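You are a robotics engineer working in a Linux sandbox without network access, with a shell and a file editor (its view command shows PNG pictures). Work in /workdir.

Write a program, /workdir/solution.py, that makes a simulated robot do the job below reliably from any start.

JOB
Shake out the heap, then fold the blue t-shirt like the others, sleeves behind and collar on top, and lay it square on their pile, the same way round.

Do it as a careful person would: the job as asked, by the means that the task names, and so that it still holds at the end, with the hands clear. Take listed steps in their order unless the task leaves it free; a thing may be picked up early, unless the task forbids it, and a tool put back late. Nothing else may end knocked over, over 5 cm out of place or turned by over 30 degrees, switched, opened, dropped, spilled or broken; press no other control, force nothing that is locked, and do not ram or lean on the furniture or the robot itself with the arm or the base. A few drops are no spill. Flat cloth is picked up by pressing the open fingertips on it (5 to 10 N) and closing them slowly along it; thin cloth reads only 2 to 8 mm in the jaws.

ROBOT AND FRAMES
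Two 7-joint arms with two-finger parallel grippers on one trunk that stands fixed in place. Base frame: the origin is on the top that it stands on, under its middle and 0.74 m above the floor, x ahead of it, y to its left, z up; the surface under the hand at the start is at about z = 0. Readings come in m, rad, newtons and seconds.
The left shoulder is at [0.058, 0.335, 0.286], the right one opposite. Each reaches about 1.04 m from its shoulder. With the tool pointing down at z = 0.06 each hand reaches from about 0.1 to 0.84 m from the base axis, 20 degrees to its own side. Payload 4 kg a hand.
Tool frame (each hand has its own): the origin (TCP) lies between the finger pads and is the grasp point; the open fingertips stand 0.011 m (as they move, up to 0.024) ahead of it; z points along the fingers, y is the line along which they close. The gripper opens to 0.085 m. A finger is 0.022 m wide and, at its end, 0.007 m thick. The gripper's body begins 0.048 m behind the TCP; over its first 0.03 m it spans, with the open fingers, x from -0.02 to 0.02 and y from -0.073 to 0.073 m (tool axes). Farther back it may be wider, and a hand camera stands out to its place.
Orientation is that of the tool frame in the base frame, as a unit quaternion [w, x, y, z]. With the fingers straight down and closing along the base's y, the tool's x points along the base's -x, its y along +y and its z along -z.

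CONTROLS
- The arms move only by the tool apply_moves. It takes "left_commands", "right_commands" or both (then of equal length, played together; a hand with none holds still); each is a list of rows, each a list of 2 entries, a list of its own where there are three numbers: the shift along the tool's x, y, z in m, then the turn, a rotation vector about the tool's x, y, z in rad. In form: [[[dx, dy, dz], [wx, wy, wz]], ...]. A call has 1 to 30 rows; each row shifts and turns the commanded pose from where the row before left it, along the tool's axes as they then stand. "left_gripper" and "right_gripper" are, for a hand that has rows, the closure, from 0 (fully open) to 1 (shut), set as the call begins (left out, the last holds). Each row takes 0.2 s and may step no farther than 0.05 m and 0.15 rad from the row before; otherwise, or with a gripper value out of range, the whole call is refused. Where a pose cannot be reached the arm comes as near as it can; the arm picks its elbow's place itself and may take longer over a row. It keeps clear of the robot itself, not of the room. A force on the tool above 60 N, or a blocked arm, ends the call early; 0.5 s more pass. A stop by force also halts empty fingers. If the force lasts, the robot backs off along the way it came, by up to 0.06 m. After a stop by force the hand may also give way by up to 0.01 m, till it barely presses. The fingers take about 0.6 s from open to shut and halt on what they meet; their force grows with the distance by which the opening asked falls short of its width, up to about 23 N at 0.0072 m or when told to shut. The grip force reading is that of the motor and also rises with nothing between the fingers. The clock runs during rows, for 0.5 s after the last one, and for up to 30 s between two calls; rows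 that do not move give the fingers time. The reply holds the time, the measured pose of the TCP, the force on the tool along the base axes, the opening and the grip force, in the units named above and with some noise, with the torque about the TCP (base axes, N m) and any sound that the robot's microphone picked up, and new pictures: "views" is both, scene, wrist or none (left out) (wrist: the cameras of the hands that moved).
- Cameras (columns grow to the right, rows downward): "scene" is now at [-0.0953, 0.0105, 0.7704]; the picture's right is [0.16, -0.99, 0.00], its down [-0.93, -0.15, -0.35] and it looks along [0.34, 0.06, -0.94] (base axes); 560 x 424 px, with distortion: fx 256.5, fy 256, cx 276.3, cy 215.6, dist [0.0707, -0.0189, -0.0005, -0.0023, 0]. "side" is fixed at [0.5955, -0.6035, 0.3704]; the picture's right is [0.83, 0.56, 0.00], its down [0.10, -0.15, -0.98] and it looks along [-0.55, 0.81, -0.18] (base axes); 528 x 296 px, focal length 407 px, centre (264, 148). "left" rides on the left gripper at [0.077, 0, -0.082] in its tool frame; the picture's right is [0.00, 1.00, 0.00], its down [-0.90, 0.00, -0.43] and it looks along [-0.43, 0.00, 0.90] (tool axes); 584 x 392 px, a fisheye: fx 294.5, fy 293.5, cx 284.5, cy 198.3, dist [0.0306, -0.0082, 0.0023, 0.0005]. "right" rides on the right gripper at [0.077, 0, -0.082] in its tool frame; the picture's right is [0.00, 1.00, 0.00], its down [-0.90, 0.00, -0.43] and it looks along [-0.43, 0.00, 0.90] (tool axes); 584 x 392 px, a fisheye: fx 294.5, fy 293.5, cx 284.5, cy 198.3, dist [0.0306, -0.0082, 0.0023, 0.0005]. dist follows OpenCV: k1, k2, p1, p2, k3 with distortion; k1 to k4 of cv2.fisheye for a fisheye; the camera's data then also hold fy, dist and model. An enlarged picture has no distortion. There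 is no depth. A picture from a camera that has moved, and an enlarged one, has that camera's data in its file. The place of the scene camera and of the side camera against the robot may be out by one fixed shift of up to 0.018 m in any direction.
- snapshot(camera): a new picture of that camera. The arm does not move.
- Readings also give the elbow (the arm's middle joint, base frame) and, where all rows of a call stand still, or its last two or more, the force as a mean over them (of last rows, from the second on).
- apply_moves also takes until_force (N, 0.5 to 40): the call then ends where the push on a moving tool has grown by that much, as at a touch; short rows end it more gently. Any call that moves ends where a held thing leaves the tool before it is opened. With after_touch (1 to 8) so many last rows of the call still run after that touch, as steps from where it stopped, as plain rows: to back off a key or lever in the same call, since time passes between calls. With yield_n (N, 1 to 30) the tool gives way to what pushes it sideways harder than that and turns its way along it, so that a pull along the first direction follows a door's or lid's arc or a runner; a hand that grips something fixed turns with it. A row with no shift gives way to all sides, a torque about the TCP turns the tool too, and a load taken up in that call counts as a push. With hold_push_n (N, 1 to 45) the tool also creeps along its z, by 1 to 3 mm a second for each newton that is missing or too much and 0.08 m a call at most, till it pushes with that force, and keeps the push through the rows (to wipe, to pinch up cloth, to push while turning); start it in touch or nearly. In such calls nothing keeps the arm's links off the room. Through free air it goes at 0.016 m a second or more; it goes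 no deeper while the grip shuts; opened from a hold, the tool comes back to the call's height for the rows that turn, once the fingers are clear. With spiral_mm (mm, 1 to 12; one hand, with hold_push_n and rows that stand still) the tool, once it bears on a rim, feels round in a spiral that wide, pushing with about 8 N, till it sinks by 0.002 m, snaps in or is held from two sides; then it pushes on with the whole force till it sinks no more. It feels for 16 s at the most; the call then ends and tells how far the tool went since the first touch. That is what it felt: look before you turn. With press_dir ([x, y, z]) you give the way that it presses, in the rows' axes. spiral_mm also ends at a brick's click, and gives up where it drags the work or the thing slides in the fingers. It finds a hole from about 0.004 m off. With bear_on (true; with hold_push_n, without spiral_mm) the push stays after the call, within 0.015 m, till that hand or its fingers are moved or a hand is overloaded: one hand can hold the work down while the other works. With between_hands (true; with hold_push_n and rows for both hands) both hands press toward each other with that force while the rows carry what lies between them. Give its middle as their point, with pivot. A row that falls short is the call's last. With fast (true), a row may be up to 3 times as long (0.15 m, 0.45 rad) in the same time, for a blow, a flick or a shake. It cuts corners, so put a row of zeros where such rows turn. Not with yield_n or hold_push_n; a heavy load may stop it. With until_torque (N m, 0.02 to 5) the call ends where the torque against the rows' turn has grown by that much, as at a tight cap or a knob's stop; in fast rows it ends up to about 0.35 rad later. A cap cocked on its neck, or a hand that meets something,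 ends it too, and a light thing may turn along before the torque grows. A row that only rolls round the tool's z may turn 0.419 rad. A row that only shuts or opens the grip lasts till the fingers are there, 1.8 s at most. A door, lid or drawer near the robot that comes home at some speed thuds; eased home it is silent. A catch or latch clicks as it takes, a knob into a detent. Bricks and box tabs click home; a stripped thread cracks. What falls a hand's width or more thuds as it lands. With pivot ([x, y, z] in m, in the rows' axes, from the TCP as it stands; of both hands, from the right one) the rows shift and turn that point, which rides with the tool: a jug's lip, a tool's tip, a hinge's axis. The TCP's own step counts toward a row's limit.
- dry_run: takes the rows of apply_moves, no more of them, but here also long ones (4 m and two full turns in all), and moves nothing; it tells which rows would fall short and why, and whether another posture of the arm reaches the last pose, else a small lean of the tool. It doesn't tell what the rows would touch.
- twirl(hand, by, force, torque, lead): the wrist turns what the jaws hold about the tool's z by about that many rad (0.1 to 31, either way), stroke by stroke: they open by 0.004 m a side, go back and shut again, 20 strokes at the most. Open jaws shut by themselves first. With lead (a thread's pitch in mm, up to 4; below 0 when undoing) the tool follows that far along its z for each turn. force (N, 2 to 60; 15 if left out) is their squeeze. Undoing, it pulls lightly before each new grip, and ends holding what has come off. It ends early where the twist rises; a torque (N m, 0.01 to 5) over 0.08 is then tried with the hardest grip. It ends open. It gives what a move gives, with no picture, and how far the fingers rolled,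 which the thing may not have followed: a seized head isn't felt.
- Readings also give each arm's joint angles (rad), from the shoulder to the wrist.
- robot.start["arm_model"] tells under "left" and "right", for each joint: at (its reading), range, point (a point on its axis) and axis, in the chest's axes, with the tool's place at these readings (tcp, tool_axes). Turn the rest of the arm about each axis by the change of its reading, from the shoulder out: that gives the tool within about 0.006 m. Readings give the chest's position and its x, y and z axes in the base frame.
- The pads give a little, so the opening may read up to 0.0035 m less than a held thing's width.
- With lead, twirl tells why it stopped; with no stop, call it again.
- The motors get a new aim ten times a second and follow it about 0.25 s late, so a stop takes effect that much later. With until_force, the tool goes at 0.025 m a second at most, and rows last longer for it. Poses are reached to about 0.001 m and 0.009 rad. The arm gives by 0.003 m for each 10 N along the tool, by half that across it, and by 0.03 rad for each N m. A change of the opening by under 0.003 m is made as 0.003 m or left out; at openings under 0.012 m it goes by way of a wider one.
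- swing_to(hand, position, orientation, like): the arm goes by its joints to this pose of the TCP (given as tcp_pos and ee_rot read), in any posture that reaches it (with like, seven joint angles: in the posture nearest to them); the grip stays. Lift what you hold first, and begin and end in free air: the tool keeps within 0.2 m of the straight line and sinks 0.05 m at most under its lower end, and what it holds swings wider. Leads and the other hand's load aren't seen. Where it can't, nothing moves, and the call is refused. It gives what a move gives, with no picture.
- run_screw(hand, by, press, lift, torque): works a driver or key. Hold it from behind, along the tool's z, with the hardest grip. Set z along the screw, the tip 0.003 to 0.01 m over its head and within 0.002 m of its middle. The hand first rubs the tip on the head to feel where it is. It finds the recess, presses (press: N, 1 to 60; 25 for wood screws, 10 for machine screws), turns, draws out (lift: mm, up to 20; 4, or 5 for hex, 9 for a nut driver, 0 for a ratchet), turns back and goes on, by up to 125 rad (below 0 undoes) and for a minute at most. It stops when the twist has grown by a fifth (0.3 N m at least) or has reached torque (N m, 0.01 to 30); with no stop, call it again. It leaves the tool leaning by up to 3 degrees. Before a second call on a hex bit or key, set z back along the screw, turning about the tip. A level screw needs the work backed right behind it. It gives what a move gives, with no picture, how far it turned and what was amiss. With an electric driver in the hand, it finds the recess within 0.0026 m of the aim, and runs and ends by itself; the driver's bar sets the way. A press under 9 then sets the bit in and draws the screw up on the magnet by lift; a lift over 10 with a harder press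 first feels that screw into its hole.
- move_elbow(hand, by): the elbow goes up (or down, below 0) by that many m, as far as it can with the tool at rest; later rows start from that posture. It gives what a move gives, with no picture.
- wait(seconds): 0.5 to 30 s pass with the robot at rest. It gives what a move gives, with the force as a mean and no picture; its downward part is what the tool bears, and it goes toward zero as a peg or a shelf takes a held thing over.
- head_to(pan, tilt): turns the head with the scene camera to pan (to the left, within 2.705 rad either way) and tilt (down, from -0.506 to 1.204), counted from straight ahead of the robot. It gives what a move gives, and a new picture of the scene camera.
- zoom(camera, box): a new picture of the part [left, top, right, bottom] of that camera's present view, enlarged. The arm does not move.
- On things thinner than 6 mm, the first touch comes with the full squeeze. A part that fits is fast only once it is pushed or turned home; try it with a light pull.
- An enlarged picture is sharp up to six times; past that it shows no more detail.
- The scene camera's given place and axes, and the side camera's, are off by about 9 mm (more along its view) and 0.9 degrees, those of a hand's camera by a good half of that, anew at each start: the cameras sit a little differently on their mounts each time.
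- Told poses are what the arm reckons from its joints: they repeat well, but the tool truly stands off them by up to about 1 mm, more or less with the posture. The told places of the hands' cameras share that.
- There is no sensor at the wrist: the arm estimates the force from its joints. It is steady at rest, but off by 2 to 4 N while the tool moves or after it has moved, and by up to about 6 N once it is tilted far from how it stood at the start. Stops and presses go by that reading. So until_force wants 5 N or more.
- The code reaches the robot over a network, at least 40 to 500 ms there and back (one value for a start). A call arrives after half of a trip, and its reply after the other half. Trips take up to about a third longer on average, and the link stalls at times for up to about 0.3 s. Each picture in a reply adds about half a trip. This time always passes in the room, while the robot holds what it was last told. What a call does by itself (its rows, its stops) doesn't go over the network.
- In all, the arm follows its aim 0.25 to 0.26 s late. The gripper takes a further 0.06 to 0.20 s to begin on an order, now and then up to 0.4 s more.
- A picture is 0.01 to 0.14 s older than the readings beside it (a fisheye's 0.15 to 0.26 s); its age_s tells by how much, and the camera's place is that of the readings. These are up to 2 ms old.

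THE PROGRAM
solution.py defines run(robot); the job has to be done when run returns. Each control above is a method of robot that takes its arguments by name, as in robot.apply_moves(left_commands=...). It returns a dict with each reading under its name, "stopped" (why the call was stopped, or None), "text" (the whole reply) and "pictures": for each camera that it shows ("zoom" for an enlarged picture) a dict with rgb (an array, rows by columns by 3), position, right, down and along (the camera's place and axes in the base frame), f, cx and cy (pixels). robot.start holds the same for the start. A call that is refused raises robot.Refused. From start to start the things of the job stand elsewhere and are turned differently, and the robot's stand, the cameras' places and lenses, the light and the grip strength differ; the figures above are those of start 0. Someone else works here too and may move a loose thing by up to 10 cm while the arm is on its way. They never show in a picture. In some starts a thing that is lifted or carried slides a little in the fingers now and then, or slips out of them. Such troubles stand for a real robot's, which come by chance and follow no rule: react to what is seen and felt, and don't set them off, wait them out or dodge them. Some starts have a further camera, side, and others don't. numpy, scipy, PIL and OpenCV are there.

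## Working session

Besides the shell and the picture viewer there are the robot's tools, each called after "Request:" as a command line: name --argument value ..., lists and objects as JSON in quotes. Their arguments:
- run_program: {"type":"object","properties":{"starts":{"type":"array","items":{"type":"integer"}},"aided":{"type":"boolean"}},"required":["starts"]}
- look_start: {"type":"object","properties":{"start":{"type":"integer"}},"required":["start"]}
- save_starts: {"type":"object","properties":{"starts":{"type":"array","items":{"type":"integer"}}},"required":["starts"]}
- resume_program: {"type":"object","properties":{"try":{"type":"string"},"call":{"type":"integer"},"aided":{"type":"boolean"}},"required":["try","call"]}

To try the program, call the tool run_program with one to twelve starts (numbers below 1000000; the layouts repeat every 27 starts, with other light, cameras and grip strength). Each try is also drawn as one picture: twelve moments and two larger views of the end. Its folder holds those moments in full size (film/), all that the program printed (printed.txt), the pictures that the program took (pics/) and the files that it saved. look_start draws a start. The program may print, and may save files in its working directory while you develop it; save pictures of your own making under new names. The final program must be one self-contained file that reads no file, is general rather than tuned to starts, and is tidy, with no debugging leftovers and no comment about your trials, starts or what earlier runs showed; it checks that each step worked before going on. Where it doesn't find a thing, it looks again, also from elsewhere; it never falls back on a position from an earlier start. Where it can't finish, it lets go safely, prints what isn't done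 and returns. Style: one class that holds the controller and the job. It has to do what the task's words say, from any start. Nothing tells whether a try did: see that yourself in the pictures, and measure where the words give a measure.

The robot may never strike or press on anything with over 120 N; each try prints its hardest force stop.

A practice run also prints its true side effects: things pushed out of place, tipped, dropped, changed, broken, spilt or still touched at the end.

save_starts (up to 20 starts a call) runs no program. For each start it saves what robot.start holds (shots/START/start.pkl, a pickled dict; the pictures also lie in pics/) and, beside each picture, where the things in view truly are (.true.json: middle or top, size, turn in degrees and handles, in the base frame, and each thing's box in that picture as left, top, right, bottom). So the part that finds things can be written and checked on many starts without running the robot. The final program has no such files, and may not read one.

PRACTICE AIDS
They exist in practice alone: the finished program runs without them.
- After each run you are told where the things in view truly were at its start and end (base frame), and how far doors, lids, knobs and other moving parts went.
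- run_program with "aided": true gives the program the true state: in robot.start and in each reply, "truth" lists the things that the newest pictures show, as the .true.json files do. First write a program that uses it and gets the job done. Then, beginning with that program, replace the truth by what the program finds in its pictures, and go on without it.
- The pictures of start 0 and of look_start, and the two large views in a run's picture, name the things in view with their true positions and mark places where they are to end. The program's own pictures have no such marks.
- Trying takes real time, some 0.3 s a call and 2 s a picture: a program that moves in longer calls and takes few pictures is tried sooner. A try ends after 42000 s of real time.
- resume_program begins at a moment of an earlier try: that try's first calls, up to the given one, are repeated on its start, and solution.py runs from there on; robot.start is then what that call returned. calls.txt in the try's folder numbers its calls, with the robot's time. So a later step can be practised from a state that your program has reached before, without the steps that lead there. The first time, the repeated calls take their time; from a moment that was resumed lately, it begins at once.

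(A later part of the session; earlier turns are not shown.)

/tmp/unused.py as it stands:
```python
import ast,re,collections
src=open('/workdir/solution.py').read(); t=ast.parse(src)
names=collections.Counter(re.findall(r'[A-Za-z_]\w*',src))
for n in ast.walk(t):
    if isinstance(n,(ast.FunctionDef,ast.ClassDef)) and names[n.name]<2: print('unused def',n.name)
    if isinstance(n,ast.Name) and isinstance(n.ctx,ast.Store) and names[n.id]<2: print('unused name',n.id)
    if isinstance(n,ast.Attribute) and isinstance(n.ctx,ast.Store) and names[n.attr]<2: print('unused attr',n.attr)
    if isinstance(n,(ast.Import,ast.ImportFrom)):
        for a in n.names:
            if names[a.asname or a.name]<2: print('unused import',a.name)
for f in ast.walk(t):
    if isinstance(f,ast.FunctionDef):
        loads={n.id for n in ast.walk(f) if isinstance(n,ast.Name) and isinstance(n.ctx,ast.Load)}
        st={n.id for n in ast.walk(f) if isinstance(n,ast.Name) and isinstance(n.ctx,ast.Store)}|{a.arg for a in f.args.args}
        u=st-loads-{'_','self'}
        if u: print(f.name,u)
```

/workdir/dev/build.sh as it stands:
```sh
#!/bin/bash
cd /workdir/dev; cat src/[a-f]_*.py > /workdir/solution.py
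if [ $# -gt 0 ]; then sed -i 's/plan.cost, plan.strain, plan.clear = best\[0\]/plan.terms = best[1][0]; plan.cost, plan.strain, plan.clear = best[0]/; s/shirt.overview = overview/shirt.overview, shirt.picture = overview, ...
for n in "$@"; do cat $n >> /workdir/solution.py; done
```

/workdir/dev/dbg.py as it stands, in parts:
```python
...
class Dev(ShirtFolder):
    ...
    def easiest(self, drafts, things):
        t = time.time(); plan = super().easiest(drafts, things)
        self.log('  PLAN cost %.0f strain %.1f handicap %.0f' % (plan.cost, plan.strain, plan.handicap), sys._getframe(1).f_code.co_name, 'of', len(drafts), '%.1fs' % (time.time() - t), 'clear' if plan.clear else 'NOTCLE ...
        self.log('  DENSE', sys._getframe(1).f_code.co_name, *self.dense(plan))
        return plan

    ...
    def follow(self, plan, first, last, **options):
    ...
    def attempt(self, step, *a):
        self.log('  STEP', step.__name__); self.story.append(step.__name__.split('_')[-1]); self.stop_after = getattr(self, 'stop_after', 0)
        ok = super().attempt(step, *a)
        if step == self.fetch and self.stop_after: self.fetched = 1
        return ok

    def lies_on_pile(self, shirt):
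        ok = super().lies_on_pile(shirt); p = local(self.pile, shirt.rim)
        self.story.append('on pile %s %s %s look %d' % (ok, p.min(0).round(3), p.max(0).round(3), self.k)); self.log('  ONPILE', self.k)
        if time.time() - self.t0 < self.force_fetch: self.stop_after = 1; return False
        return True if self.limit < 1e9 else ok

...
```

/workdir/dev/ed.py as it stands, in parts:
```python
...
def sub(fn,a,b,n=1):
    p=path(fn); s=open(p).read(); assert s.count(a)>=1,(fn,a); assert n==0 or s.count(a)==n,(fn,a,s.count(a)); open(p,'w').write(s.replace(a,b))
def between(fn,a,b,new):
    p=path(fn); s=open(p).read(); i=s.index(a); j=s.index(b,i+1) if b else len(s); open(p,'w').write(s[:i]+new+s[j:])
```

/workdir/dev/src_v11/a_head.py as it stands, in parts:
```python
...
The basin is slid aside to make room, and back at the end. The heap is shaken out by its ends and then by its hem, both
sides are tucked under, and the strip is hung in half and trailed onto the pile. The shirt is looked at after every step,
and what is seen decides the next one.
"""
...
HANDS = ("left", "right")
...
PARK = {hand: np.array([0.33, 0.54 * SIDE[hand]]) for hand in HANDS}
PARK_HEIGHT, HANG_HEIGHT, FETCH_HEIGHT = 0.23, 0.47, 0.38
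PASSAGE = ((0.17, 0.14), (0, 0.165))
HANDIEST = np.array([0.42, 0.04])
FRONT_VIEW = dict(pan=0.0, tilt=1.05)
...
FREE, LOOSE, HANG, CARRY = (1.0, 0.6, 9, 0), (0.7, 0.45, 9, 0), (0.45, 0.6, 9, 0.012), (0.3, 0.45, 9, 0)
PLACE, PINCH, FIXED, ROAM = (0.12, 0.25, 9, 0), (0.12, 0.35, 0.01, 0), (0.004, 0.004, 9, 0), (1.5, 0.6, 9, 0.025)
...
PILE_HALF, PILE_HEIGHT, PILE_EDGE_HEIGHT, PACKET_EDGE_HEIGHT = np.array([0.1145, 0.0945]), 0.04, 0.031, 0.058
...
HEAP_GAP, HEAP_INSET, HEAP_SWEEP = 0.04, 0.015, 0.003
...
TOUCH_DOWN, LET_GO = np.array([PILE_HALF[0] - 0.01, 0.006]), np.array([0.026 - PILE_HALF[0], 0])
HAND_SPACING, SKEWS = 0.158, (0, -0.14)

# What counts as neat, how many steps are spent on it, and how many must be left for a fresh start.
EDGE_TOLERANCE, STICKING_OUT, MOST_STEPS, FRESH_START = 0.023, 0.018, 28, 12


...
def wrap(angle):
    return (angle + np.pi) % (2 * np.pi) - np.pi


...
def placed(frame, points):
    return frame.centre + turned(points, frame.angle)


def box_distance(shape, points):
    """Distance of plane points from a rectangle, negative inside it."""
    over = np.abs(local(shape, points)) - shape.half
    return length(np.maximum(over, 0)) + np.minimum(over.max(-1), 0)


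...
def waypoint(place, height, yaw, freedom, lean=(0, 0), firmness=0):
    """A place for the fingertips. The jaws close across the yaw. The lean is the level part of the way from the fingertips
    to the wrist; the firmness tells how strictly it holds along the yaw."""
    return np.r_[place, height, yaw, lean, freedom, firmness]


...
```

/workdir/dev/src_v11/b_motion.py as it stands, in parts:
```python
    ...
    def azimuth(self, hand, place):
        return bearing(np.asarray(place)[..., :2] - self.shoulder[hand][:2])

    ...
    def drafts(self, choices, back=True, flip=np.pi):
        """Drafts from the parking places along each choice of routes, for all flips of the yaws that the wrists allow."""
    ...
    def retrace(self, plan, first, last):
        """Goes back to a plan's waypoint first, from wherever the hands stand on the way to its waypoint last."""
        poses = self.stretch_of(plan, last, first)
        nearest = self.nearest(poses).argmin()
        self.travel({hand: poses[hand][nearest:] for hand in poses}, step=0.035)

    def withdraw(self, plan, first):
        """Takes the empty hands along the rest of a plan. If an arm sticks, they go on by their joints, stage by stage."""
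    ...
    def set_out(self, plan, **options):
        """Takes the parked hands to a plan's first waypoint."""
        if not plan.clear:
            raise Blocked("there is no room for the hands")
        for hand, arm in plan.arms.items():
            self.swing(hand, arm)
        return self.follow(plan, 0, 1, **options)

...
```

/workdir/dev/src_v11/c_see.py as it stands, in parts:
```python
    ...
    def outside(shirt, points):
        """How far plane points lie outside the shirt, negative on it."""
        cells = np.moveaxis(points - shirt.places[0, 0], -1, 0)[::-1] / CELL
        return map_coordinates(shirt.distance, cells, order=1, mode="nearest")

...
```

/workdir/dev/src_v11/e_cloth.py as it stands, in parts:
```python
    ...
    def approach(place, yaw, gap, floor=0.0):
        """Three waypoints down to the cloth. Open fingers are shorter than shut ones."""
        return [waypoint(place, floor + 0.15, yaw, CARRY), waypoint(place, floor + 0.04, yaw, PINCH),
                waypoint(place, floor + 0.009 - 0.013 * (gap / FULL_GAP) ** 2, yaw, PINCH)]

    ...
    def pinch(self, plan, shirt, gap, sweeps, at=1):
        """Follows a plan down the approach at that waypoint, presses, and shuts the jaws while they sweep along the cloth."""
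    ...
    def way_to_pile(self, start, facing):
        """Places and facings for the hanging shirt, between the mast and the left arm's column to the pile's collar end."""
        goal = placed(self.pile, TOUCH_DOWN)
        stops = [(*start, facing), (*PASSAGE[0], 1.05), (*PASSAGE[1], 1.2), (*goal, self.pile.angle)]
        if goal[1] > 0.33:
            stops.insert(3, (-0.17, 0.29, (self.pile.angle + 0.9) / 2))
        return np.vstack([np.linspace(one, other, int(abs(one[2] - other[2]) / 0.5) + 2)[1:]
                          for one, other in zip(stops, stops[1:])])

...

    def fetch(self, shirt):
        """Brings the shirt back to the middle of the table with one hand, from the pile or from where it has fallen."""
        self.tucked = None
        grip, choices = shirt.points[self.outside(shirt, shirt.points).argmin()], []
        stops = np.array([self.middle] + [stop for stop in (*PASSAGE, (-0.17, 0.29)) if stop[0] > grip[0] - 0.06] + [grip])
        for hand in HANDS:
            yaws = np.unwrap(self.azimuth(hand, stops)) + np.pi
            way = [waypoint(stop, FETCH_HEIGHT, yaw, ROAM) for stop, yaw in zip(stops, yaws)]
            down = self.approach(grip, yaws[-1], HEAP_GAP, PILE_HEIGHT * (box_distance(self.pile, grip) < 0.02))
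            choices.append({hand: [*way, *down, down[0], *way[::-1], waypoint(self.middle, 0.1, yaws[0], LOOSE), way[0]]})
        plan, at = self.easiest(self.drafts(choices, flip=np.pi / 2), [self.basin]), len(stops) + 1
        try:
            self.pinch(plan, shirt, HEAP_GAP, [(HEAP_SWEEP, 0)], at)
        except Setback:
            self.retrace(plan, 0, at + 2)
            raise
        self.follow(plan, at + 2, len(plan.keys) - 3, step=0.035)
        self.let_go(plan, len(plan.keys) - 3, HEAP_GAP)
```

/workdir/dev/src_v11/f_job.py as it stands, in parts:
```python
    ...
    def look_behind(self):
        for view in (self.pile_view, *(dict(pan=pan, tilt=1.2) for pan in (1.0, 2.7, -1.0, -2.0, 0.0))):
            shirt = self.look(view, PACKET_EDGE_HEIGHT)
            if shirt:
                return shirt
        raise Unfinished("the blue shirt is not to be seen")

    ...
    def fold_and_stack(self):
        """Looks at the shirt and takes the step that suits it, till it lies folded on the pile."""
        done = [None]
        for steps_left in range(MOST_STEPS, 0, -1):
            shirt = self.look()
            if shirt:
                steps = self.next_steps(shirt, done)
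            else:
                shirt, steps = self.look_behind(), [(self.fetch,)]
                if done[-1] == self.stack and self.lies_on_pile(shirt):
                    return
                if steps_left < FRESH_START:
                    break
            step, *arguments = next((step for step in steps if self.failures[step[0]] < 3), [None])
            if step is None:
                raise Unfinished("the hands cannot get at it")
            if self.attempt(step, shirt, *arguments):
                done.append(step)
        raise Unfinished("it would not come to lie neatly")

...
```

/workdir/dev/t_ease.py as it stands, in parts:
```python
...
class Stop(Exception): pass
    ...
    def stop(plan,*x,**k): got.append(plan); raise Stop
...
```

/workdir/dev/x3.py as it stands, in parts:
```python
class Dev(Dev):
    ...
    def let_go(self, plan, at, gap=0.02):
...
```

```bash
cd /workdir/dev; cat dbg.py; cat x2.py; cat all2.sh; cat mock2.py; cat t_fin.py; cat ed.py
```

```text
import os, sys, time, pickle


class Dev(ShirtFolder):
    def __init__(self, robot):
        super().__init__(robot)
        self.st = int(os.environ.get('ST') or os.getcwd().split('start')[-1].split('_')[0])
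        self.n, self.t0, self.truth = 0, time.time(), robot.start.get('truth') or []
        self.logf = open(os.environ.get('LOG', 'log.txt'), 'w'); self.k = 0; self.story = []; self.out = os.environ.get('OUT', '')

    def log(self, *a):
        print(*a, file=self.logf, flush=True)

    def thing(self, word):
        return next((t for t in self.truth if word in t['name']), None)

    def call(self, control, **kw):
        t = time.time(); self.n += 1
        try:
            out = super().call(control, **kw)
        except Blocked as e:
            self.log(self.n, control, 'REFUSED', e); raise
        rows = max([len(v) for k, v in kw.items() if k.endswith('commands')] or [0])
        who = '<'.join([f.name for f in __import__('traceback').extract_stack()[-2::-1] if f.name not in ('move', 'travel', 'call')][:3])
        self.log('%d %s[%s] %s clock %s real %.0f/%.0f %s' % (self.n, control, rows or '', who, out.get('clock'), time.time() - t, time.time() - self.t0, 'STOP ' + out['stopped'] if out.get('stopped') else ''))
        if 'left_tcp_pos' in out and control in ('apply_moves', 'swing_to'):
            for h in HANDS:
                if h + '_commands' in kw or kw.get('hand') == h:
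                    w = self.here(h)
                    self.log('    ', h[0], 'tip', w[:3].round(4).tolist(), 'yaw/lean', w[3:6].round(2).tolist(), 'F', out[h + '_force'], 'gap', out[h + '_finger_gap'], out[h + '_finger_force'], np.round(out[h + '_joint angles'], 1).tolist())
        for l in out['text'].split('\n'):
            if not l.startswith(('clock', 'left_', 'right_', 'chest', 'head pan', 'left joints', 'right joints', 'taken')) and 'cy of its own' not in l and l != out.get('stopped'): self.log('     |', l)
        if out.get('truth'):
            self.truth = [t for t in self.truth if t['name'] not in [u['name'] for u in out['truth']]] + out['truth']
            t = self.thing('blue t')
            line = str((t['own_corners'], t['neck'], t['lies_open'], t['top_z'])) if t else ''
            if line != getattr(self, 'tline', ''): self.log('     T', line)
            self.tline = line
        return out

    def explain(self, plan):
        T = plan.terms ** 2; n = (T.shape[1] - 25) // len(plan.hands); o = {}
        for i, h in enumerate(plan.hands):
            t = T[:, i * n:(i + 1) * n]; k = 0
            for name, m in (('pos', 3), ('lean', 3), ('toe', 1), ('yaw', 1), ('lev', 1), ('roll', 2), ('lim', 7), ('sing', 2), ('floor', 22), ('steep', 1), ('body', 18), ('self', 10)):
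                v = t[:, k:k + m].sum(1); k += m
                if v.sum() > 4: o[h[0] + name] = '%d@%d' % (v.sum(), np.searchsorted(plan.keys, v.argmax()))
        v = T[:, -22:].sum(1)
        if v.sum() > 3: o['arms'] = '%d@%d' % (v.sum(), np.searchsorted(plan.keys, v.argmax()))
        o['smooth'] = round(plan.cost - T.sum()); return o

    def easiest(self, drafts, things):
        t = time.time(); plan = super().easiest(drafts, things)
        self.log('  PLAN cost %.0f strain %.1f handicap %.0f' % (plan.cost, plan.strain, plan.handicap), sys._getframe(1).f_code.co_name, 'of', len(drafts), '%.1fs' % (time.time() - t), 'clear' if plan.clear else 'NOTCLEAR', self.explain(plan))
        self.log('  DENSE', sys._getframe(1).f_code.co_name, *self.dense(plan))
        return plan

    def dense(self, plan):
        J = {h: np.concatenate([np.linspace(p, q, 5, endpoint=False) for p, q in zip(a.joints, a.joints[1:])]) for h, a in plan.arms.items()}
        B = [self.posture(h, J[h] if h in J else self.joints(h)[None]).balls for h in HANDS]
        D = (length(B[0][:, :, None] - B[1][:, None]) - ARM_RADII[:, None] - ARM_RADII).min((1, 2))
        return round(float(D.min()), 3), int(np.searchsorted(plan.keys, D.argmin() / 5)), len(plan.keys)

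    def follow(self, plan, first, last, **options):
        who = sys._getframe(1).f_code.co_name
        if who in ('tuck', 'stack', 'lay_out') and 'views' not in options: options['views'] = 'both'
        if who == 'let_go' and 'gap' in options and sys._getframe(2).f_code.co_name != 'lay_out': options['views'] = 'wrist'
        reply = super().follow(plan, first, last, **options)
        miss = max(length(self.pose(h)[0] - a.tcp[plan.keys[last]]) for h, a in plan.arms.items())
        drift = max(np.abs(self.joints(h) - a.joints[plan.keys[last]]).max() for h, a in plan.arms.items())
        if miss > 0.005 or drift > 0.35: self.log('  MISS %.3f drift %.2f' % (miss, drift), {h: a.joints[plan.keys[last]].round(1).tolist() for h, a in plan.arms.items()})
        return reply

    def find_basin(self, picture, near, radius):
        score, basin = super().find_basin(picture, near, radius); t = self.thing('basin')
        self.log('  BASIN', picture['camera'], radius, '%.4f' % score, basin.centre.round(3), round(np.degrees(basin.angle)), t and (t['centre'], t['yaw']))
        return score, basin

    def find_print(self, *a):
        found = super().find_print(*a)
        if sys._getframe(1).f_code.co_name == 'front_shows': self.log('  PRINT', found)
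        return found

    def look(self, *a, **k):
        shirt = super().look(*a, **k)
        if shirt is None: self.log('  LOOK none'); return None
        self.k += 1
        self.log('  LOOK', self.k, 'share %.2f' % shirt.share, 'emblem', shirt.emblem, self.thing('blue t'))
        self.save()
        pickle.dump(dict(picture=shirt.picture, overview=shirt.overview, rim=shirt.rim, mount=self.mount, table=self.table, pile=self.pile, basin=self.basin, truth=self.truth, n=self.n), open(self.out + 'look%02d.pkl' % self.k, 'wb'))
        return shirt

    def squared(self, shirt, angle):
        """The rectangle that the folded shirt fills, facing about that way, with the collar's rise included."""
        near = box_distance(box(shirt.points.mean(0), 0, (0.3, 0.3)), shirt.places) < 0
        window = np.ix_(near.any(1), near.any(0))
        shape = self.best_rectangle(2.0 * shirt.mask[window] - 1, shirt.places[window], shirt.points.mean(0),
                                    angle + np.radians(np.arange(-14, 14.1, 1)))
        return box(placed(shape, (COLLAR_RISE / 2, 0)), shape.angle, shape.half + (COLLAR_RISE / 2, 0))

    def next_steps(self, shirt, done):
        steps = super().next_steps(shirt, done)
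        m, fr = self.fit_front(shirt) if shirt.emblem is not None else (1, None)
        self.log('  FRONT %.4f' % m, fr)
        if fr and m < 0.009: self.log('  FLANKS', [self.flank(shirt, fr, s).round(3).tolist() for s in (1, -1)])
        h = self.fit_hem(shirt); self.log('  HEM %.4f' % h[0], h[1])
        self.story.append('%.2f/%.0f/%.2f/%.0f' % (shirt.share, 1000 * min(m, 0.099), fr.filled if fr else 0, 1000 * min(h[0], 0.099)))
        if steps[0][0] == self.stack: self.story.append(str((2 * self.squared(shirt, fr.angle).half).round(3)))
        if time.time() - self.t0 > self.limit and steps[0][0] not in (self.tuck, self.stack) or getattr(self, 'fetched', 0): raise Unfinished('time')
        return steps

    limit, force_fetch = 1e9, 0

    def attempt(self, step, *a):
        self.log('  STEP', step.__name__); self.story.append(step.__name__.split('_')[-1]); self.stop_after = getattr(self, 'stop_after', 0)
        ok = super().attempt(step, *a)
        if step == self.fetch and self.stop_after: self.fetched = 1
        return ok

    def lies_on_pile(self, shirt):
        ok = super().lies_on_pile(shirt); p = local(self.pile, shirt.rim)
        self.story.append('on pile %s %s %s look %d' % (ok, p.min(0).round(3), p.max(0).round(3), self.k)); self.log('  ONPILE', self.k)
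        if time.time() - self.t0 < self.force_fetch: self.stop_after = 1; return False
        return True if self.limit < 1e9 else ok

    def park(self):
        e = sys.exc_info()[1]
        if e: self.log('  SETBACK', e); self.story.append(str(e)[:40])
        super().park()

    def save(self):
        pickle.dump({k: v for k, v in vars(self).items() if k not in ('robot', 'logf', 'state', 'truth')}, open(self.out + 'self.pkl', 'wb'))


def run(robot):
    f = Dev(robot)
    try:
        trial(f, robot)
    except Exception as e:
        import traceback; f.log(traceback.format_exc()); print('ERR', repr(e)[:150], traceback.extract_tb(e.__traceback__)[-1].lineno)
    print('real', round(time.time() - f.t0), 'clock', f.state['clock'])


def trial(f, robot):
    f.limit = 9000
    try:
        f.work()
    finally:
        print(f.story); f.log(f.story)
#!/bin/bash
export OMP_NUM_THREADS=1 OPENBLAS_NUM_THREADS=1
one(){ for st in "$@"; do out=$(python3 mock2.py $st | grep -E "ERR|^\[" | sed -E 's/[0-9.]+\/[0-9]+\/[0-9.]+\/[0-9]+ //g; s/on pile [^,]*,//' | tr -d "',"); echo "$st $(grep 'PLAN cost' /tmp/mock$st.txt | grep -v close_ups | awk '{printf "%s:%s%s ",substr($8,1,3),$3,($12=="clear"?"":"!")}') short $(grep -c SHORT /tmp/mock$st.txt) miss $(grep -c MISS /tmp/mock$st.txt) $(grep LAID /tmp/mock$st.txt | sed -n 2p) $out"; done; }
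A=($@); [ $# = 0 ] && A=(0 1 2 3 4 5 6 7 8 9 10 11 12 13 14 15 16 17 18 19 20 21 22 24 25); n=$(( (${#A[@]}+1)/2 ))
one ${A[@]:0:$n} > /tmp/o1 & one ${A[@]:$n} > /tmp/o2; wait; cat /tmp/o1 /tmp/o2
import pickle, json, sys, os, glob, numpy as np, cv2, time
from mock0 import *
from layouts import layout
PILES={8:(-0.116,0.479,56),10:(-0.129,0.444,45),11:(-0.231,0.361,11),12:(-0.093,0.446,45),14:(-0.148,0.414,78),15:(-0.124,0.427,46),17:(-0.093,0.193,39),18:(-0.155,0.251,52),20:(-0.166,0.408,56),21:(-0.1,0.456,66),23:(-0.153,0.409,74),26:(-0.178,0.151,67),22:(-0.202,0.333,36),1:(-0.128,0.451,43),4:(-0.103,0.446,16),0:(-0.156,0.427,14),2:(-0.12,0.454,40),3:(-0.17,0.233,60),5:(-0.187,0.243,29),6:(-0.251,0.175,42),7:(-0.113,0.171,22),9:(-0.131,0.165,80),13:(-0.251,0.255,25),16:(-0.189,0.276,52),19:(-0.211,0.121,114),24:(-0.096,0.179,24),25:(-0.171,0.402,73)}
def rd(b):
    p={k:np.array(v) if isinstance(v,list) else v for k,v in json.load(open(b+'.json')).items()}; p['rgb']=cv2.imread(b+'.png')[:,:,::-1].copy(); return p
class M(Mock):
    """pictures of run 007 where there are any"""
    def __init__(s,st):
        super().__init__(st); s.pan=0; s.gap={h:0.085 for h in s.arm}; s.w={h:0 for h in s.arm}
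        N=[n[:-4] for n in sorted(glob.glob(f'/workdir/runs/007_start{st if st in (27,34,36,127,52,33) else 27}/pics/*.png')) if '/000' not in n]
        Z=[n for n in N if n.endswith('zoom')]; S=[n for n in N if n.endswith('scene')]; bef=lambda z:[x for x in S if x<z][-1]
        s.P=dict(front=rd(bef(Z[0])),zf=rd(Z[0]),back=rd(bef(Z[1])),zb=rd(Z[1]),**{h:[rd(n) for n in N if n.endswith(h)][:2] for h in s.arm})
    def rep(s,txt=''):
        o=super().rep(txt)
        for h in s.arm: o[h+'_finger_gap']=max(s.gap[h],0.004); o[h+'_force']=[0,0,7]
        o['pictures']={'scene':s.P['back' if s.pan else 'front']}; return o
    def apply_moves(s,**kw):
        for h in s.arm:
            if h+'_gripper' in kw: assert 0<=kw[h+'_gripper']<=1,kw[h+'_gripper']; s.gap[h]=0.085*(1-kw[h+'_gripper'])
        json.dumps(kw)
        if 'until_force' in kw:
            for h in s.arm:
                if h+'_commands' in kw: r=kw[h+'_commands']; kw[h+'_commands']=r[:max(len(r)-(5 if len(r)>14 else 11),1)]
        return super().apply_moves(**kw)
    def head_to(s,pan,tilt): s.pan=pan; return s.rep()
    def dry_run(s,**k): return dict(text='every row is in reach')
    def snapshot(s,camera):
        if camera=='scene': return dict(text='clock',pictures=s.rep()['pictures'])
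        s.w[camera]+=1; return dict(text='clock',pictures={camera:s.P[camera][(s.w[camera]-1)%2]})
    def zoom(s,camera,box): json.dumps(box); return dict(text='clock',pictures={'zoom':s.P['zb' if s.pan else 'zf']})
def main(st):
    ns={}; exec(compile(open('/workdir/solution.py').read(),'/workdir/solution.py','exec'),ns); globals().update({k:v for k,v in ns.items() if k in ('box','placed','OUTLINE','local','unit','length','bearing','lifted','HANDS','CELL','BASIN_HALF')})
    Dev=ns['Dev']; real=st in (27,34,36,127,52,33); L=layout(st)
    class D(Dev):
        poly=None; bee=None
        def synth(s,poly,pic):
            pic=dict(pic,camera='scene'); pic['rgb']=np.full_like(pic['rgb'],150); cv2.fillPoly(pic['rgb'],[(s.project(pic,lifted(poly,0.003))*16).astype(np.int32)],(50,110,150),cv2.LINE_AA,4)
            if s.bee is not None: cv2.fillPoly(pic['rgb'],[(s.project(pic,lifted(s.bee+0.025*unit(np.arange(0,6.2,0.3)),0.003))*16).astype(np.int32)],(220,180,30),cv2.LINE_AA,4)
            return pic
        def show(s,poly):
            s.poly=poly
            for k,q in (('front','front'),('zf','front'),('back','back'),('zb','back')): s.robot.P[k]=s.synth(poly,s.robot.P[q])
        def survey(s):
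            if real: return super().survey()
            s.park(); s.table=box(*L['table']); x,y,a=PILES.get(st%27,(L['table'][0][0]-0.22,L['table'][0][1]+0.27,10+st*37%90)); s.pile=box((x,y),np.radians(a),(0.11,0.089),0.04); s.pile_view=dict(pan=2,tilt=1.2)
            s.show(L['heap']+ns['turned'](unit(np.arange(0,6.28,0.2))*[0.078,0.115],L['table'][1]+np.pi/4))
        def find_basin(s,pic,near,r): return (1,box(*L['basin'],0.085)) if r>0.2 else (1,box(s.basin.centre,s.basin.angle,BASIN_HALF,0.085))
        def close_ups(s,*a):
            p=super().close_ups(*a); return p if s.poly is None else []
        def front_shows(s,by_hem):
            super().front_shows(by_hem)
            if not by_hem: s.first=bool(int(os.environ.get('FACE',st%2))); return s.first
            return not s.first
        def let_go(s,plan,*args):
            a,b=(s.here(h) for h in HANDS); super().let_go(plan,*args)
            if sys._getframe(1).f_code.co_name!='lay_out': return
            d=bearing(a[:2]-b[:2])+np.pi/2; back=plan.arms['left'].tcp[plan.keys[3]][:2]-a[:2]
            fr=box((a[:2]+b[:2])/2,ns['wrap'](d if unit(d)@back>0 else d+np.pi),(0,0)); s.log('  LAID %.2f %.2f %.0f'%(*fr.centre,np.degrees(fr.angle))); s.lays=getattr(s,'lays',0)+1
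            h=np.array([[-0.02,0.22],[0.03,0.22],[0.07,0.155],[0.29,0.152]])
            s.bee=placed(fr,(0.255,0)) if s.lays>1 else placed(fr,(0.02,0))
            s.show(placed(fr,np.vstack([h,h[::-1]*(1,-1)]) if s.lays==1 else OUTLINE-(0.02,0)))
        def tuck(s,shirt,frame):
            super().tuck(shirt,frame); side=frame.spread[0]; p=local(frame,ns['along_edges'](s.poly,200)); p[:,1]=side*np.minimum(side*p[:,1],ns["CREASE"]); s.show(placed(frame,p))
        def locate_pile(s): pass
        def fetch(s,shirt):
            super().fetch(shirt); s.lays=0; s.show(s.middle+unit(np.arange(0,6.28,0.2))*[0.078,0.115])
        def stack(s,shirt,packet):
            super().stack(shirt,packet); s.bee=None; s.show(ns['box_corners'](s.pile))
        def lies_on_pile(s,shirt): return True
    ns["Dev"]=D
    os.environ['ST']=str(st); os.environ['LOG']='/tmp/mock%s.txt'%st; os.environ['OUT']='/tmp/m_'; ns['run'](M(st))
if __name__=='__main__':
    for st in sys.argv[1:]: main(int(st))
from load import *
run=sys.argv[1]; ims=[]; raw=[]
sts=[int(d.split('start')[-1]) for d in sorted(glob.glob(f'/workdir/runs/{run}_start*'))]
if len(sys.argv)>2: sts=[int(s) for s in sys.argv[2].split(',')]
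for st in sts:
    f=folder(st); N=pics(f'{run}_start{st}'); Z=[n for n in N if n.endswith('zoom')]; S=[n for n in N if n.endswith('scene')]; W=[n for n in N if n.endswith(('left','right'))]
    ov=[pic(S[0]),pic([s for s in S if s<Z[0]][-1])]; f.table=f.find_table(ov); f.pile=f.find_pile(ov[-1]); P=[pic(z) for z in Z[:4]]
    f.basin=f.find_basin(pic([s for s in S if s<Z[3]][-1]),*BASIN_SEARCH)[1]
    f.calibrate(P,[pic(w) for w in W[:4]]); f.table=f.find_table(ov)
    f.pile=p=next(q for q in (f.find_pile(pic(z)) for z in Z[-2::-1]) if q); last=pic(Z[-1]); sh=f.find_shirt([last],PACKET_EDGE_HEIGHT); r=local(p,sh.rim)
    sh.overview=pic([s for s in S if s<Z[-1]][-1])
    body=f.best_rectangle(2.0*sh.mask-1,sh.places,sh.points.mean(0),p.angle+np.radians(np.arange(-14,15,1)))
    print(st,st%27,'pile',p.centre.round(3),round(np.degrees(p.angle)),'overhang collar,left,hem,right',(1000*(np.r_[r.max(0),-r.min(0)]-np.tile(PILE_HALF,2))).round(),'body',(2000*body.half).round(),'turn',round(np.degrees(body.angle-p.angle)),'out',round(1000*box_distance(body,sh.rim).max()),f.lies_on_pile(sh))
    col,s,pl=f.top_view(last,box(p.centre,p.angle,(0.16,0.16)),0.0008,0.055); im=show(col*s[...,None]+128*~s[...,None])
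    for m,c in ((0,(0,0,255)),(0.025,(0,255,0))):
        h=(np.array([0.0945,0.1145])+m)/0.0008; cv2.rectangle(im,tuple((200-h).astype(int).tolist()),tuple((200+h).astype(int).tolist()),c,1)
    cv2.putText(im,str(st),(3,14),0,0.5,(0,0,255),1); ims.append(im)
while len(ims)%4: ims.append(ims[0]*0)
cv2.imwrite('/tmp/a.png',np.vstack([np.hstack(ims[i:i+4]) for i in range(0,len(ims),4)]))
import os
def path(fn): return fn if os.path.exists(fn) else '/workdir/dev/src/'+fn+('' if fn.endswith('.py') else '.py')
def sub(fn,a,b,n=1):
    p=path(fn); s=open(p).read(); assert s.count(a)>=1,(fn,a); assert n==0 or s.count(a)==n,(fn,a,s.count(a)); open(p,'w').write(s.replace(a,b))
def between(fn,a,b,new):
    p=path(fn); s=open(p).read(); i=s.index(a); j=s.index(b,i+1) if b else len(s); open(p,'w').write(s[:i]+new+s[j:])
```

```bash
cd /workdir/dev; cat > /tmp/e.py <<'EOF'
from ed import *
sub('a_head', """sides are tucked under, and the strip is hung in half and trailed onto the pile. The shirt is looked at after every step,
and what is seen decides the next one.""", """sides are tucked under, and the strip is hung in half, trailed onto the pile and patted flat. The shirt is looked at after
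every step, and what is seen decides the next one.""")
sub('a_head', """PARK_HEIGHT, HANG_HEIGHT, FETCH_HEIGHT = 0.23, 0.47, 0.38
PASSAGE = ((0.17, 0.14), (0, 0.165))
""", """PARK_HEIGHT, HANG_HEIGHT, FETCH_HEIGHT, REACHING_HEIGHT = 0.23, 0.47, 0.38, 0.3
PASSAGE = ((0.17, 0.14), (0, 0.165), (-0.17, 0.29))
""")
sub('a_head', """HAND_SPACING, SKEWS = 0.158, (0, -0.14)
""", """HAND_SPACING, SKEWS = 0.158, (0, -0.14)

# Patting: the places on the pile's middle line, the fingertips' heights over the pile at each, and the jaws' opening.
PAT_PLACES, PAT_HEIGHTS, PAT_GAP = ((-0.025, 0), (0.01, 0), (0.045, 0)), (0.07, 0.013, 0.07), 0.04
""")
sub('e_cloth', "stops.insert(3, (-0.17, 0.29, (self.pile.angle + 0.9) / 2))", "stops.insert(3, (*PASSAGE[2], (self.pile.angle + 0.9) / 2))")
between('e_cloth', "    def fetch(self, shirt):", None, '''    def reach(self, hand, place, height):
        """One hand's waypoints from the middle of the table to a place, past the mast if the place lies behind it."""
        stops = np.array([self.middle, *(stop for stop in PASSAGE if stop[0] > place[0] - 0.06), place])
        return [waypoint(stop, height, yaw, ROAM) for stop, yaw in zip(stops, np.unwrap(self.azimuth(hand, stops)) + np.pi)]

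    def pat(self):
        """Pats the shirt on the pile flat, from its fold toward its collar."""
        places, choices = placed(self.pile, PAT_PLACES), []
        for hand in HANDS:
            way = self.reach(hand, places[0], REACHING_HEIGHT)
            yaw = way[-1][3] + wrap(2 * (self.pile.angle - way[-1][3])) / 2
            pats = [waypoint(place, PILE_HEIGHT + height, yaw, PINCH) for place in places for height in PAT_HEIGHTS]
            choices.append({hand: [*way, *pats, *way[::-1]]})
        plan, first, last = self.easiest(self.drafts(choices), [self.basin, self.pile]), len(way) + 1, len(way) + len(pats)
        self.set_out(plan, gap=PAT_GAP)
        try:
            self.follow(plan, 1, first)
            for index in range(first, last):
                self.follow(plan, index, index + 1, step=0.025)
        except Setback:
            self.retrace(plan, 0, first)
            raise
        self.withdraw(plan, last)

    def fetch(self, shirt):
        """Brings the shirt back to the middle of the table with one hand, from the pile or from where it has fallen."""
        self.tucked = None
        grip, choices = shirt.points[self.outside(shirt, shirt.points).argmin()], []
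        for hand in HANDS:
            way = self.reach(hand, grip, FETCH_HEIGHT)
            down = self.approach(grip, way[-1][3], HEAP_GAP, PILE_HEIGHT * (box_distance(self.pile, grip) < 0.02))
            choices.append({hand: [*way, *down, down[0], *way[::-1], waypoint(self.middle, 0.1, way[0][3], LOOSE), way[0]]})
        plan, at = self.easiest(self.drafts(choices, flip=np.pi / 2), [self.basin]), len(way) + 1
        try:
            self.pinch(plan, shirt, HEAP_GAP, [(HEAP_SWEEP, 0)], at)
        except Setback:
            self.retrace(plan, 0, at + 2)
            raise
        self.follow(plan, at + 2, len(plan.keys) - 3, step=0.035)
        self.let_go(plan, len(plan.keys) - 3, HEAP_GAP)
''')
sub('f_job', """                if done[-1] == self.stack and self.lies_on_pile(shirt):
                    return
""", """                if done[-1] == self.stack and self.lies_on_pile(shirt):
                    self.attempt(self.pat)
                    shirt = self.look_behind()
                    if self.lies_on_pile(shirt):
                        return
""")
EOF
PYTHONPATH=. python3 /tmp/e.py && grep -n PASSAGE src/*; ./build.sh dbg.py x2.py; python3 /tmp/unused.py; awk 'length>130{print FILENAME": "FNR}' src/*; time ./all2.sh
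```

```text
src/a_head.py:37:PASSAGE = ((0.17, 0.14), (0, 0.165), (-0.17, 0.29))
src/e_cloth.py:186:        stops = [(*start, facing), (*PASSAGE[0], 1.05), (*PASSAGE[1], 1.2), (*goal, self.pile.angle)]
src/e_cloth.py:188:            stops.insert(3, (*PASSAGE[2], (self.pile.angle + 0.9) / 2))
src/e_cloth.py:241:        stops = np.array([self.middle, *(stop for stop in PASSAGE if stop[0] > place[0] - 0.06), place])
unused attr st
trial {'robot'}
0 bas:7 han:27 lay:22 han:6 lay:19 tuc:19 tuc:14 sta:62 pat:23 bas:7  short 0 miss 0   LAID 0.50 -0.11 124 [basin 0.21/99/0.00/99 ends 0.78/13/1.32/1 hem 1.01/1/1.02/1 tuck 0.78/1/1.02/11 tuck 0.54/1/1.02/5 [0.432 0.174] stack pat basin basin]
1 bas:7 han:15 lay:17 han:10 lay:25 tuc:21 tuc:12 sta:42 pat:27 bas:8  short 0 miss 1   LAID 0.32 -0.18 68 [basin 0.21/99/0.00/99 ends 0.77/12/1.32/1 hem 1.02/2/1.02/1 tuck 0.78/2/1.02/7 tuck 0.53/1/1.02/5 [0.432 0.174] stack pat basin basin]
2 bas:7 han:21 lay:24 han:6 lay:18 tuc:19 tuc:14 sta:45 pat:29 bas:8  short 0 miss 0   LAID 0.50 -0.11 124 [basin 0.21/99/0.00/99 ends 0.78/12/1.32/1 hem 1.01/1/1.02/1 tuck 0.78/2/1.03/11 tuck 0.54/1/1.02/5 [0.432 0.174] stack pat basin basin]
3 bas:5 han:21 lay:20 han:10 lay:25 tuc:20 tuc:11 sta:42 pat:11 bas:5  short 0 miss 0   LAID 0.40 -0.32 110 [basin 0.21/99/0.00/99 ends 0.77/12/1.31/1 hem 1.02/2/1.02/1 tuck 0.78/1/1.02/7 tuck 0.53/1/1.02/5 [0.432 0.174] stack pat basin basin]
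4 bas:7 han:14 lay:24 han:6 lay:20 tuc:17 tuc:14 sta:65 pat:28 bas:7  short 0 miss 0   LAID 0.52 -0.14 124 [basin 0.21/99/0.00/99 ends 0.78/12/1.32/0 hem 1.02/2/1.02/2 tuck 0.78/1/1.02/7 tuck 0.53/1/1.02/5 [0.432 0.174] stack pat basin basin]
5 bas:6 han:16 lay:18 han:10 lay:23 tuc:19 tuc:11 sta:62 pat:14 bas:6  short 0 miss 0   LAID 0.43 -0.28 110 [basin 0.21/99/0.00/99 ends 0.77/12/1.31/1 hem 1.02/1/1.02/1 tuck 0.78/2/1.03/7 tuck 0.54/2/1.03/5 [0.432 0.174] stack pat basin basin]
6 bas:5 han:37 lay:32 han:11 lay:26 tuc:14 tuc:10 sta:107 pat:14 bas:5  short 0 miss 0   LAID 0.45 -0.34 124 [basin 0.21/99/0.00/99 ends 0.77/12/1.32/1 hem 1.02/1/1.02/1 tuck 0.78/2/1.03/7 tuck 0.53/1/1.02/5 [0.432 0.174] stack pat basin basin]
7 bas:5 han:22 lay:19 han:10 lay:25 tuc:20 tuc:11 sta:61 pat:14 bas:4  short 0 miss 0   LAID 0.40 -0.32 110 [basin 0.21/99/0.00/99 ends 0.77/12/1.32/1 hem 1.02/1/1.02/1 tuck 0.78/2/1.02/11 tuck 0.54/1/1.03/5 [0.432 0.174] stack pat basin basin]
8 bas:7 han:15 lay:24 han:6 lay:21 tuc:17 tuc:14 sta:55 pat:24 bas:8  short 0 miss 0   LAID 0.52 -0.14 124 [basin 0.21/99/0.00/99 ends 0.78/12/1.96/1 hem 1.02/2/1.02/2 tuck 0.78/2/1.03/8 tuck 0.53/1/1.02/5 [0.432 0.174] stack pat basin basin]
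9 bas:5 han:16 lay:18 han:10 lay:24 tuc:19 tuc:11 sta:46 pat:10 bas:5  short 0 miss 0   LAID 0.43 -0.28 110 [basin 0.21/99/0.00/99 ends 0.77/12/1.31/1 hem 1.02/1/1.02/1 tuck 0.78/2/1.03/7 tuck 0.54/1/1.02/5 [0.432 0.174] stack pat basin basin]
10 bas:6 han:15 lay:25 han:6 lay:21 tuc:16 tuc:14 sta:45 pat:27 bas:7  short 0 miss 0   LAID 0.52 -0.14 124 [basin 0.21/99/0.00/99 ends 0.78/12/1.32/0 hem 1.02/2/1.02/2 tuck 0.78/2/1.03/8 tuck 0.53/1/1.02/5 [0.432 0.174] stack pat basin basin]
11 bas:6 han:17 lay:18 han:10 lay:34 tuc:24 tuc:12 sta:71 pat:17 bas:7  short 0 miss 0   LAID 0.42 -0.20 110 [basin 0.21/99/0.00/99 ends 0.78/12/1.32/0 hem 1.02/2/1.02/2 tuck 0.78/2/1.03/7 tuck 0.53/1/1.02/5 [0.432 0.174] stack pat basin basin]
12 bas:6 han:14 lay:25 han:6 lay:21 tuc:15 tuc:13 sta:50 pat:35 bas:8  short 0 miss 0   LAID 0.54 -0.16 124 [basin 0.21/99/0.00/99 ends 0.78/12/1.32/1 hem 1.02/1/1.02/1 tuck 0.78/2/1.03/7 tuck 0.53/1/1.02/5 [0.432 0.174] stack pat basin basin]
13 bas:6 han:21 lay:19 han:10 lay:25 tuc:19 tuc:10 sta:46 pat:15 bas:6  short 0 miss 0   LAID 0.40 -0.32 110 [basin 0.21/99/0.00/99 ends 0.77/12/1.31/1 hem 1.02/2/1.02/1 tuck 0.78/1/1.02/7 tuck 0.53/1/1.02/5 [0.432 0.174] stack pat basin basin]
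14 bas:6 han:15 lay:25 han:6 lay:21 tuc:17 tuc:14 sta:49 pat:25 bas:7  short 0 miss 0   LAID 0.52 -0.14 124 [basin 0.21/99/0.00/99 ends 0.78/12/1.32/0 hem 1.02/2/1.02/2 tuck 0.78/2/1.03/8 tuck 0.53/1/1.02/5 [0.432 0.174] stack pat basin basin]
15 bas:6 han:16 lay:17 han:10 lay:28 tuc:26 tuc:13 sta:40 pat:28 bas:6  short 0 miss 1   LAID 0.25 -0.18 68 [basin 0.21/99/0.00/99 ends 0.78/12/1.96/1 hem 1.02/1/1.02/1 tuck 0.78/2/1.03/7 tuck 0.53/1/1.02/5 [0.432 0.174] stack pat basin basin]
16 bas:5 han:17 lay:25 han:7 lay:20 tuc:16 tuc:12 sta:41 pat:17 bas:6  short 0 miss 0   LAID 0.47 -0.22 124 [basin 0.21/99/0.00/99 ends 0.77/11/1.95/1 hem 1.01/1/1.02/1 tuck 0.78/2/1.02/7 tuck 0.54/1/1.02/5 [0.432 0.174] stack pat basin basin]
17 bas:5 han:15 lay:18 han:10 lay:24 tuc:19 tuc:11 sta:50 pat:17 bas:5  short 0 miss 0   LAID 0.43 -0.28 110 [basin 0.21/99/0.00/99 ends 0.77/12/1.31/1 hem 1.02/1/1.02/1 tuck 0.78/2/1.03/11 tuck 0.53/1/1.02/5 [0.432 0.174] stack pat basin basin]
18 bas:5 han:16 lay:24 han:7 lay:21 tuc:16 tuc:12 sta:45 pat:17 bas:5  short 0 miss 0   LAID 0.47 -0.22 124 [basin 0.21/99/0.00/99 ends 0.77/12/1.32/1 hem 1.02/1/1.02/1 tuck 0.78/2/1.03/7 tuck 0.53/1/1.02/5 [0.432 0.174] stack pat basin basin]
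19 bas:9 han:16 lay:19 han:10 lay:24 tuc:15 tuc:13 sta:53 pat:17 bas:10  short 0 miss 1   LAID 0.30 -0.13 54 [basin 0.21/99/0.00/99 ends 0.78/12/1.32/1 hem 1.02/2/1.02/1 tuck 0.78/2/1.03/7 tuck 0.53/2/1.02/5 [0.432 0.174] stack pat basin basin]
20 bas:7 han:27 lay:23 han:6 lay:19 tuc:19 tuc:14 sta:39 pat:26 bas:8  short 0 miss 0   LAID 0.50 -0.11 124 [basin 0.21/99/0.00/99 ends 0.78/12/1.32/1 hem 1.02/1/1.02/1 tuck 0.78/2/1.03/11 tuck 0.54/1/1.02/5 [0.432 0.174] stack pat basin basin]
21 bas:7 han:14 lay:16 han:10 lay:24 tuc:21 tuc:12 sta:58 pat:44 bas:7  short 0 miss 4   LAID 0.32 -0.18 68 [basin 0.21/99/0.00/99 ends 0.78/12/1.95/1 hem 1.02/2/1.02/2 tuck 0.78/2/1.02/7 tuck 0.53/1/1.02/5 [0.432 0.174] stack pat basin basin]
22 bas:7 han:16 lay:25 han:6 lay:23 tuc:18 tuc:13 sta:38 pat:18 bas:7  short 0 miss 0   LAID 0.49 -0.16 124 [basin 0.21/99/0.00/99 ends 0.78/12/1.95/1 hem 1.02/2/1.02/1 tuck 0.78/1/1.02/11 tuck 0.53/1/1.02/5 [0.432 0.174] stack pat basin basin]
24 bas:5 han:13 lay:26 han:7 lay:21 tuc:16 tuc:12 sta:60 pat:14 bas:5  short 0 miss 0   LAID 0.47 -0.22 124 [basin 0.21/99/0.00/99 ends 0.77/12/1.31/1 hem 1.02/1/1.02/1 tuck 0.78/1/1.02/7 tuck 0.53/1/1.02/5 [0.432 0.174] stack pat basin basin]
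25 bas:6 han:16 lay:18 han:10 lay:27 tuc:26 tuc:13 sta:41 pat:25 bas:6  short 0 miss 0   LAID 0.25 -0.18 68 [basin 0.21/99/0.00/99 ends 0.78/12/1.96/1 hem 1.02/1/1.02/1 tuck 0.78/2/1.02/7 tuck 0.53/1/1.02/5 [0.432 0.174] stack pat basin basin]
real	4m50.871s
user	8m40.892s
sys	0m10.404s
```

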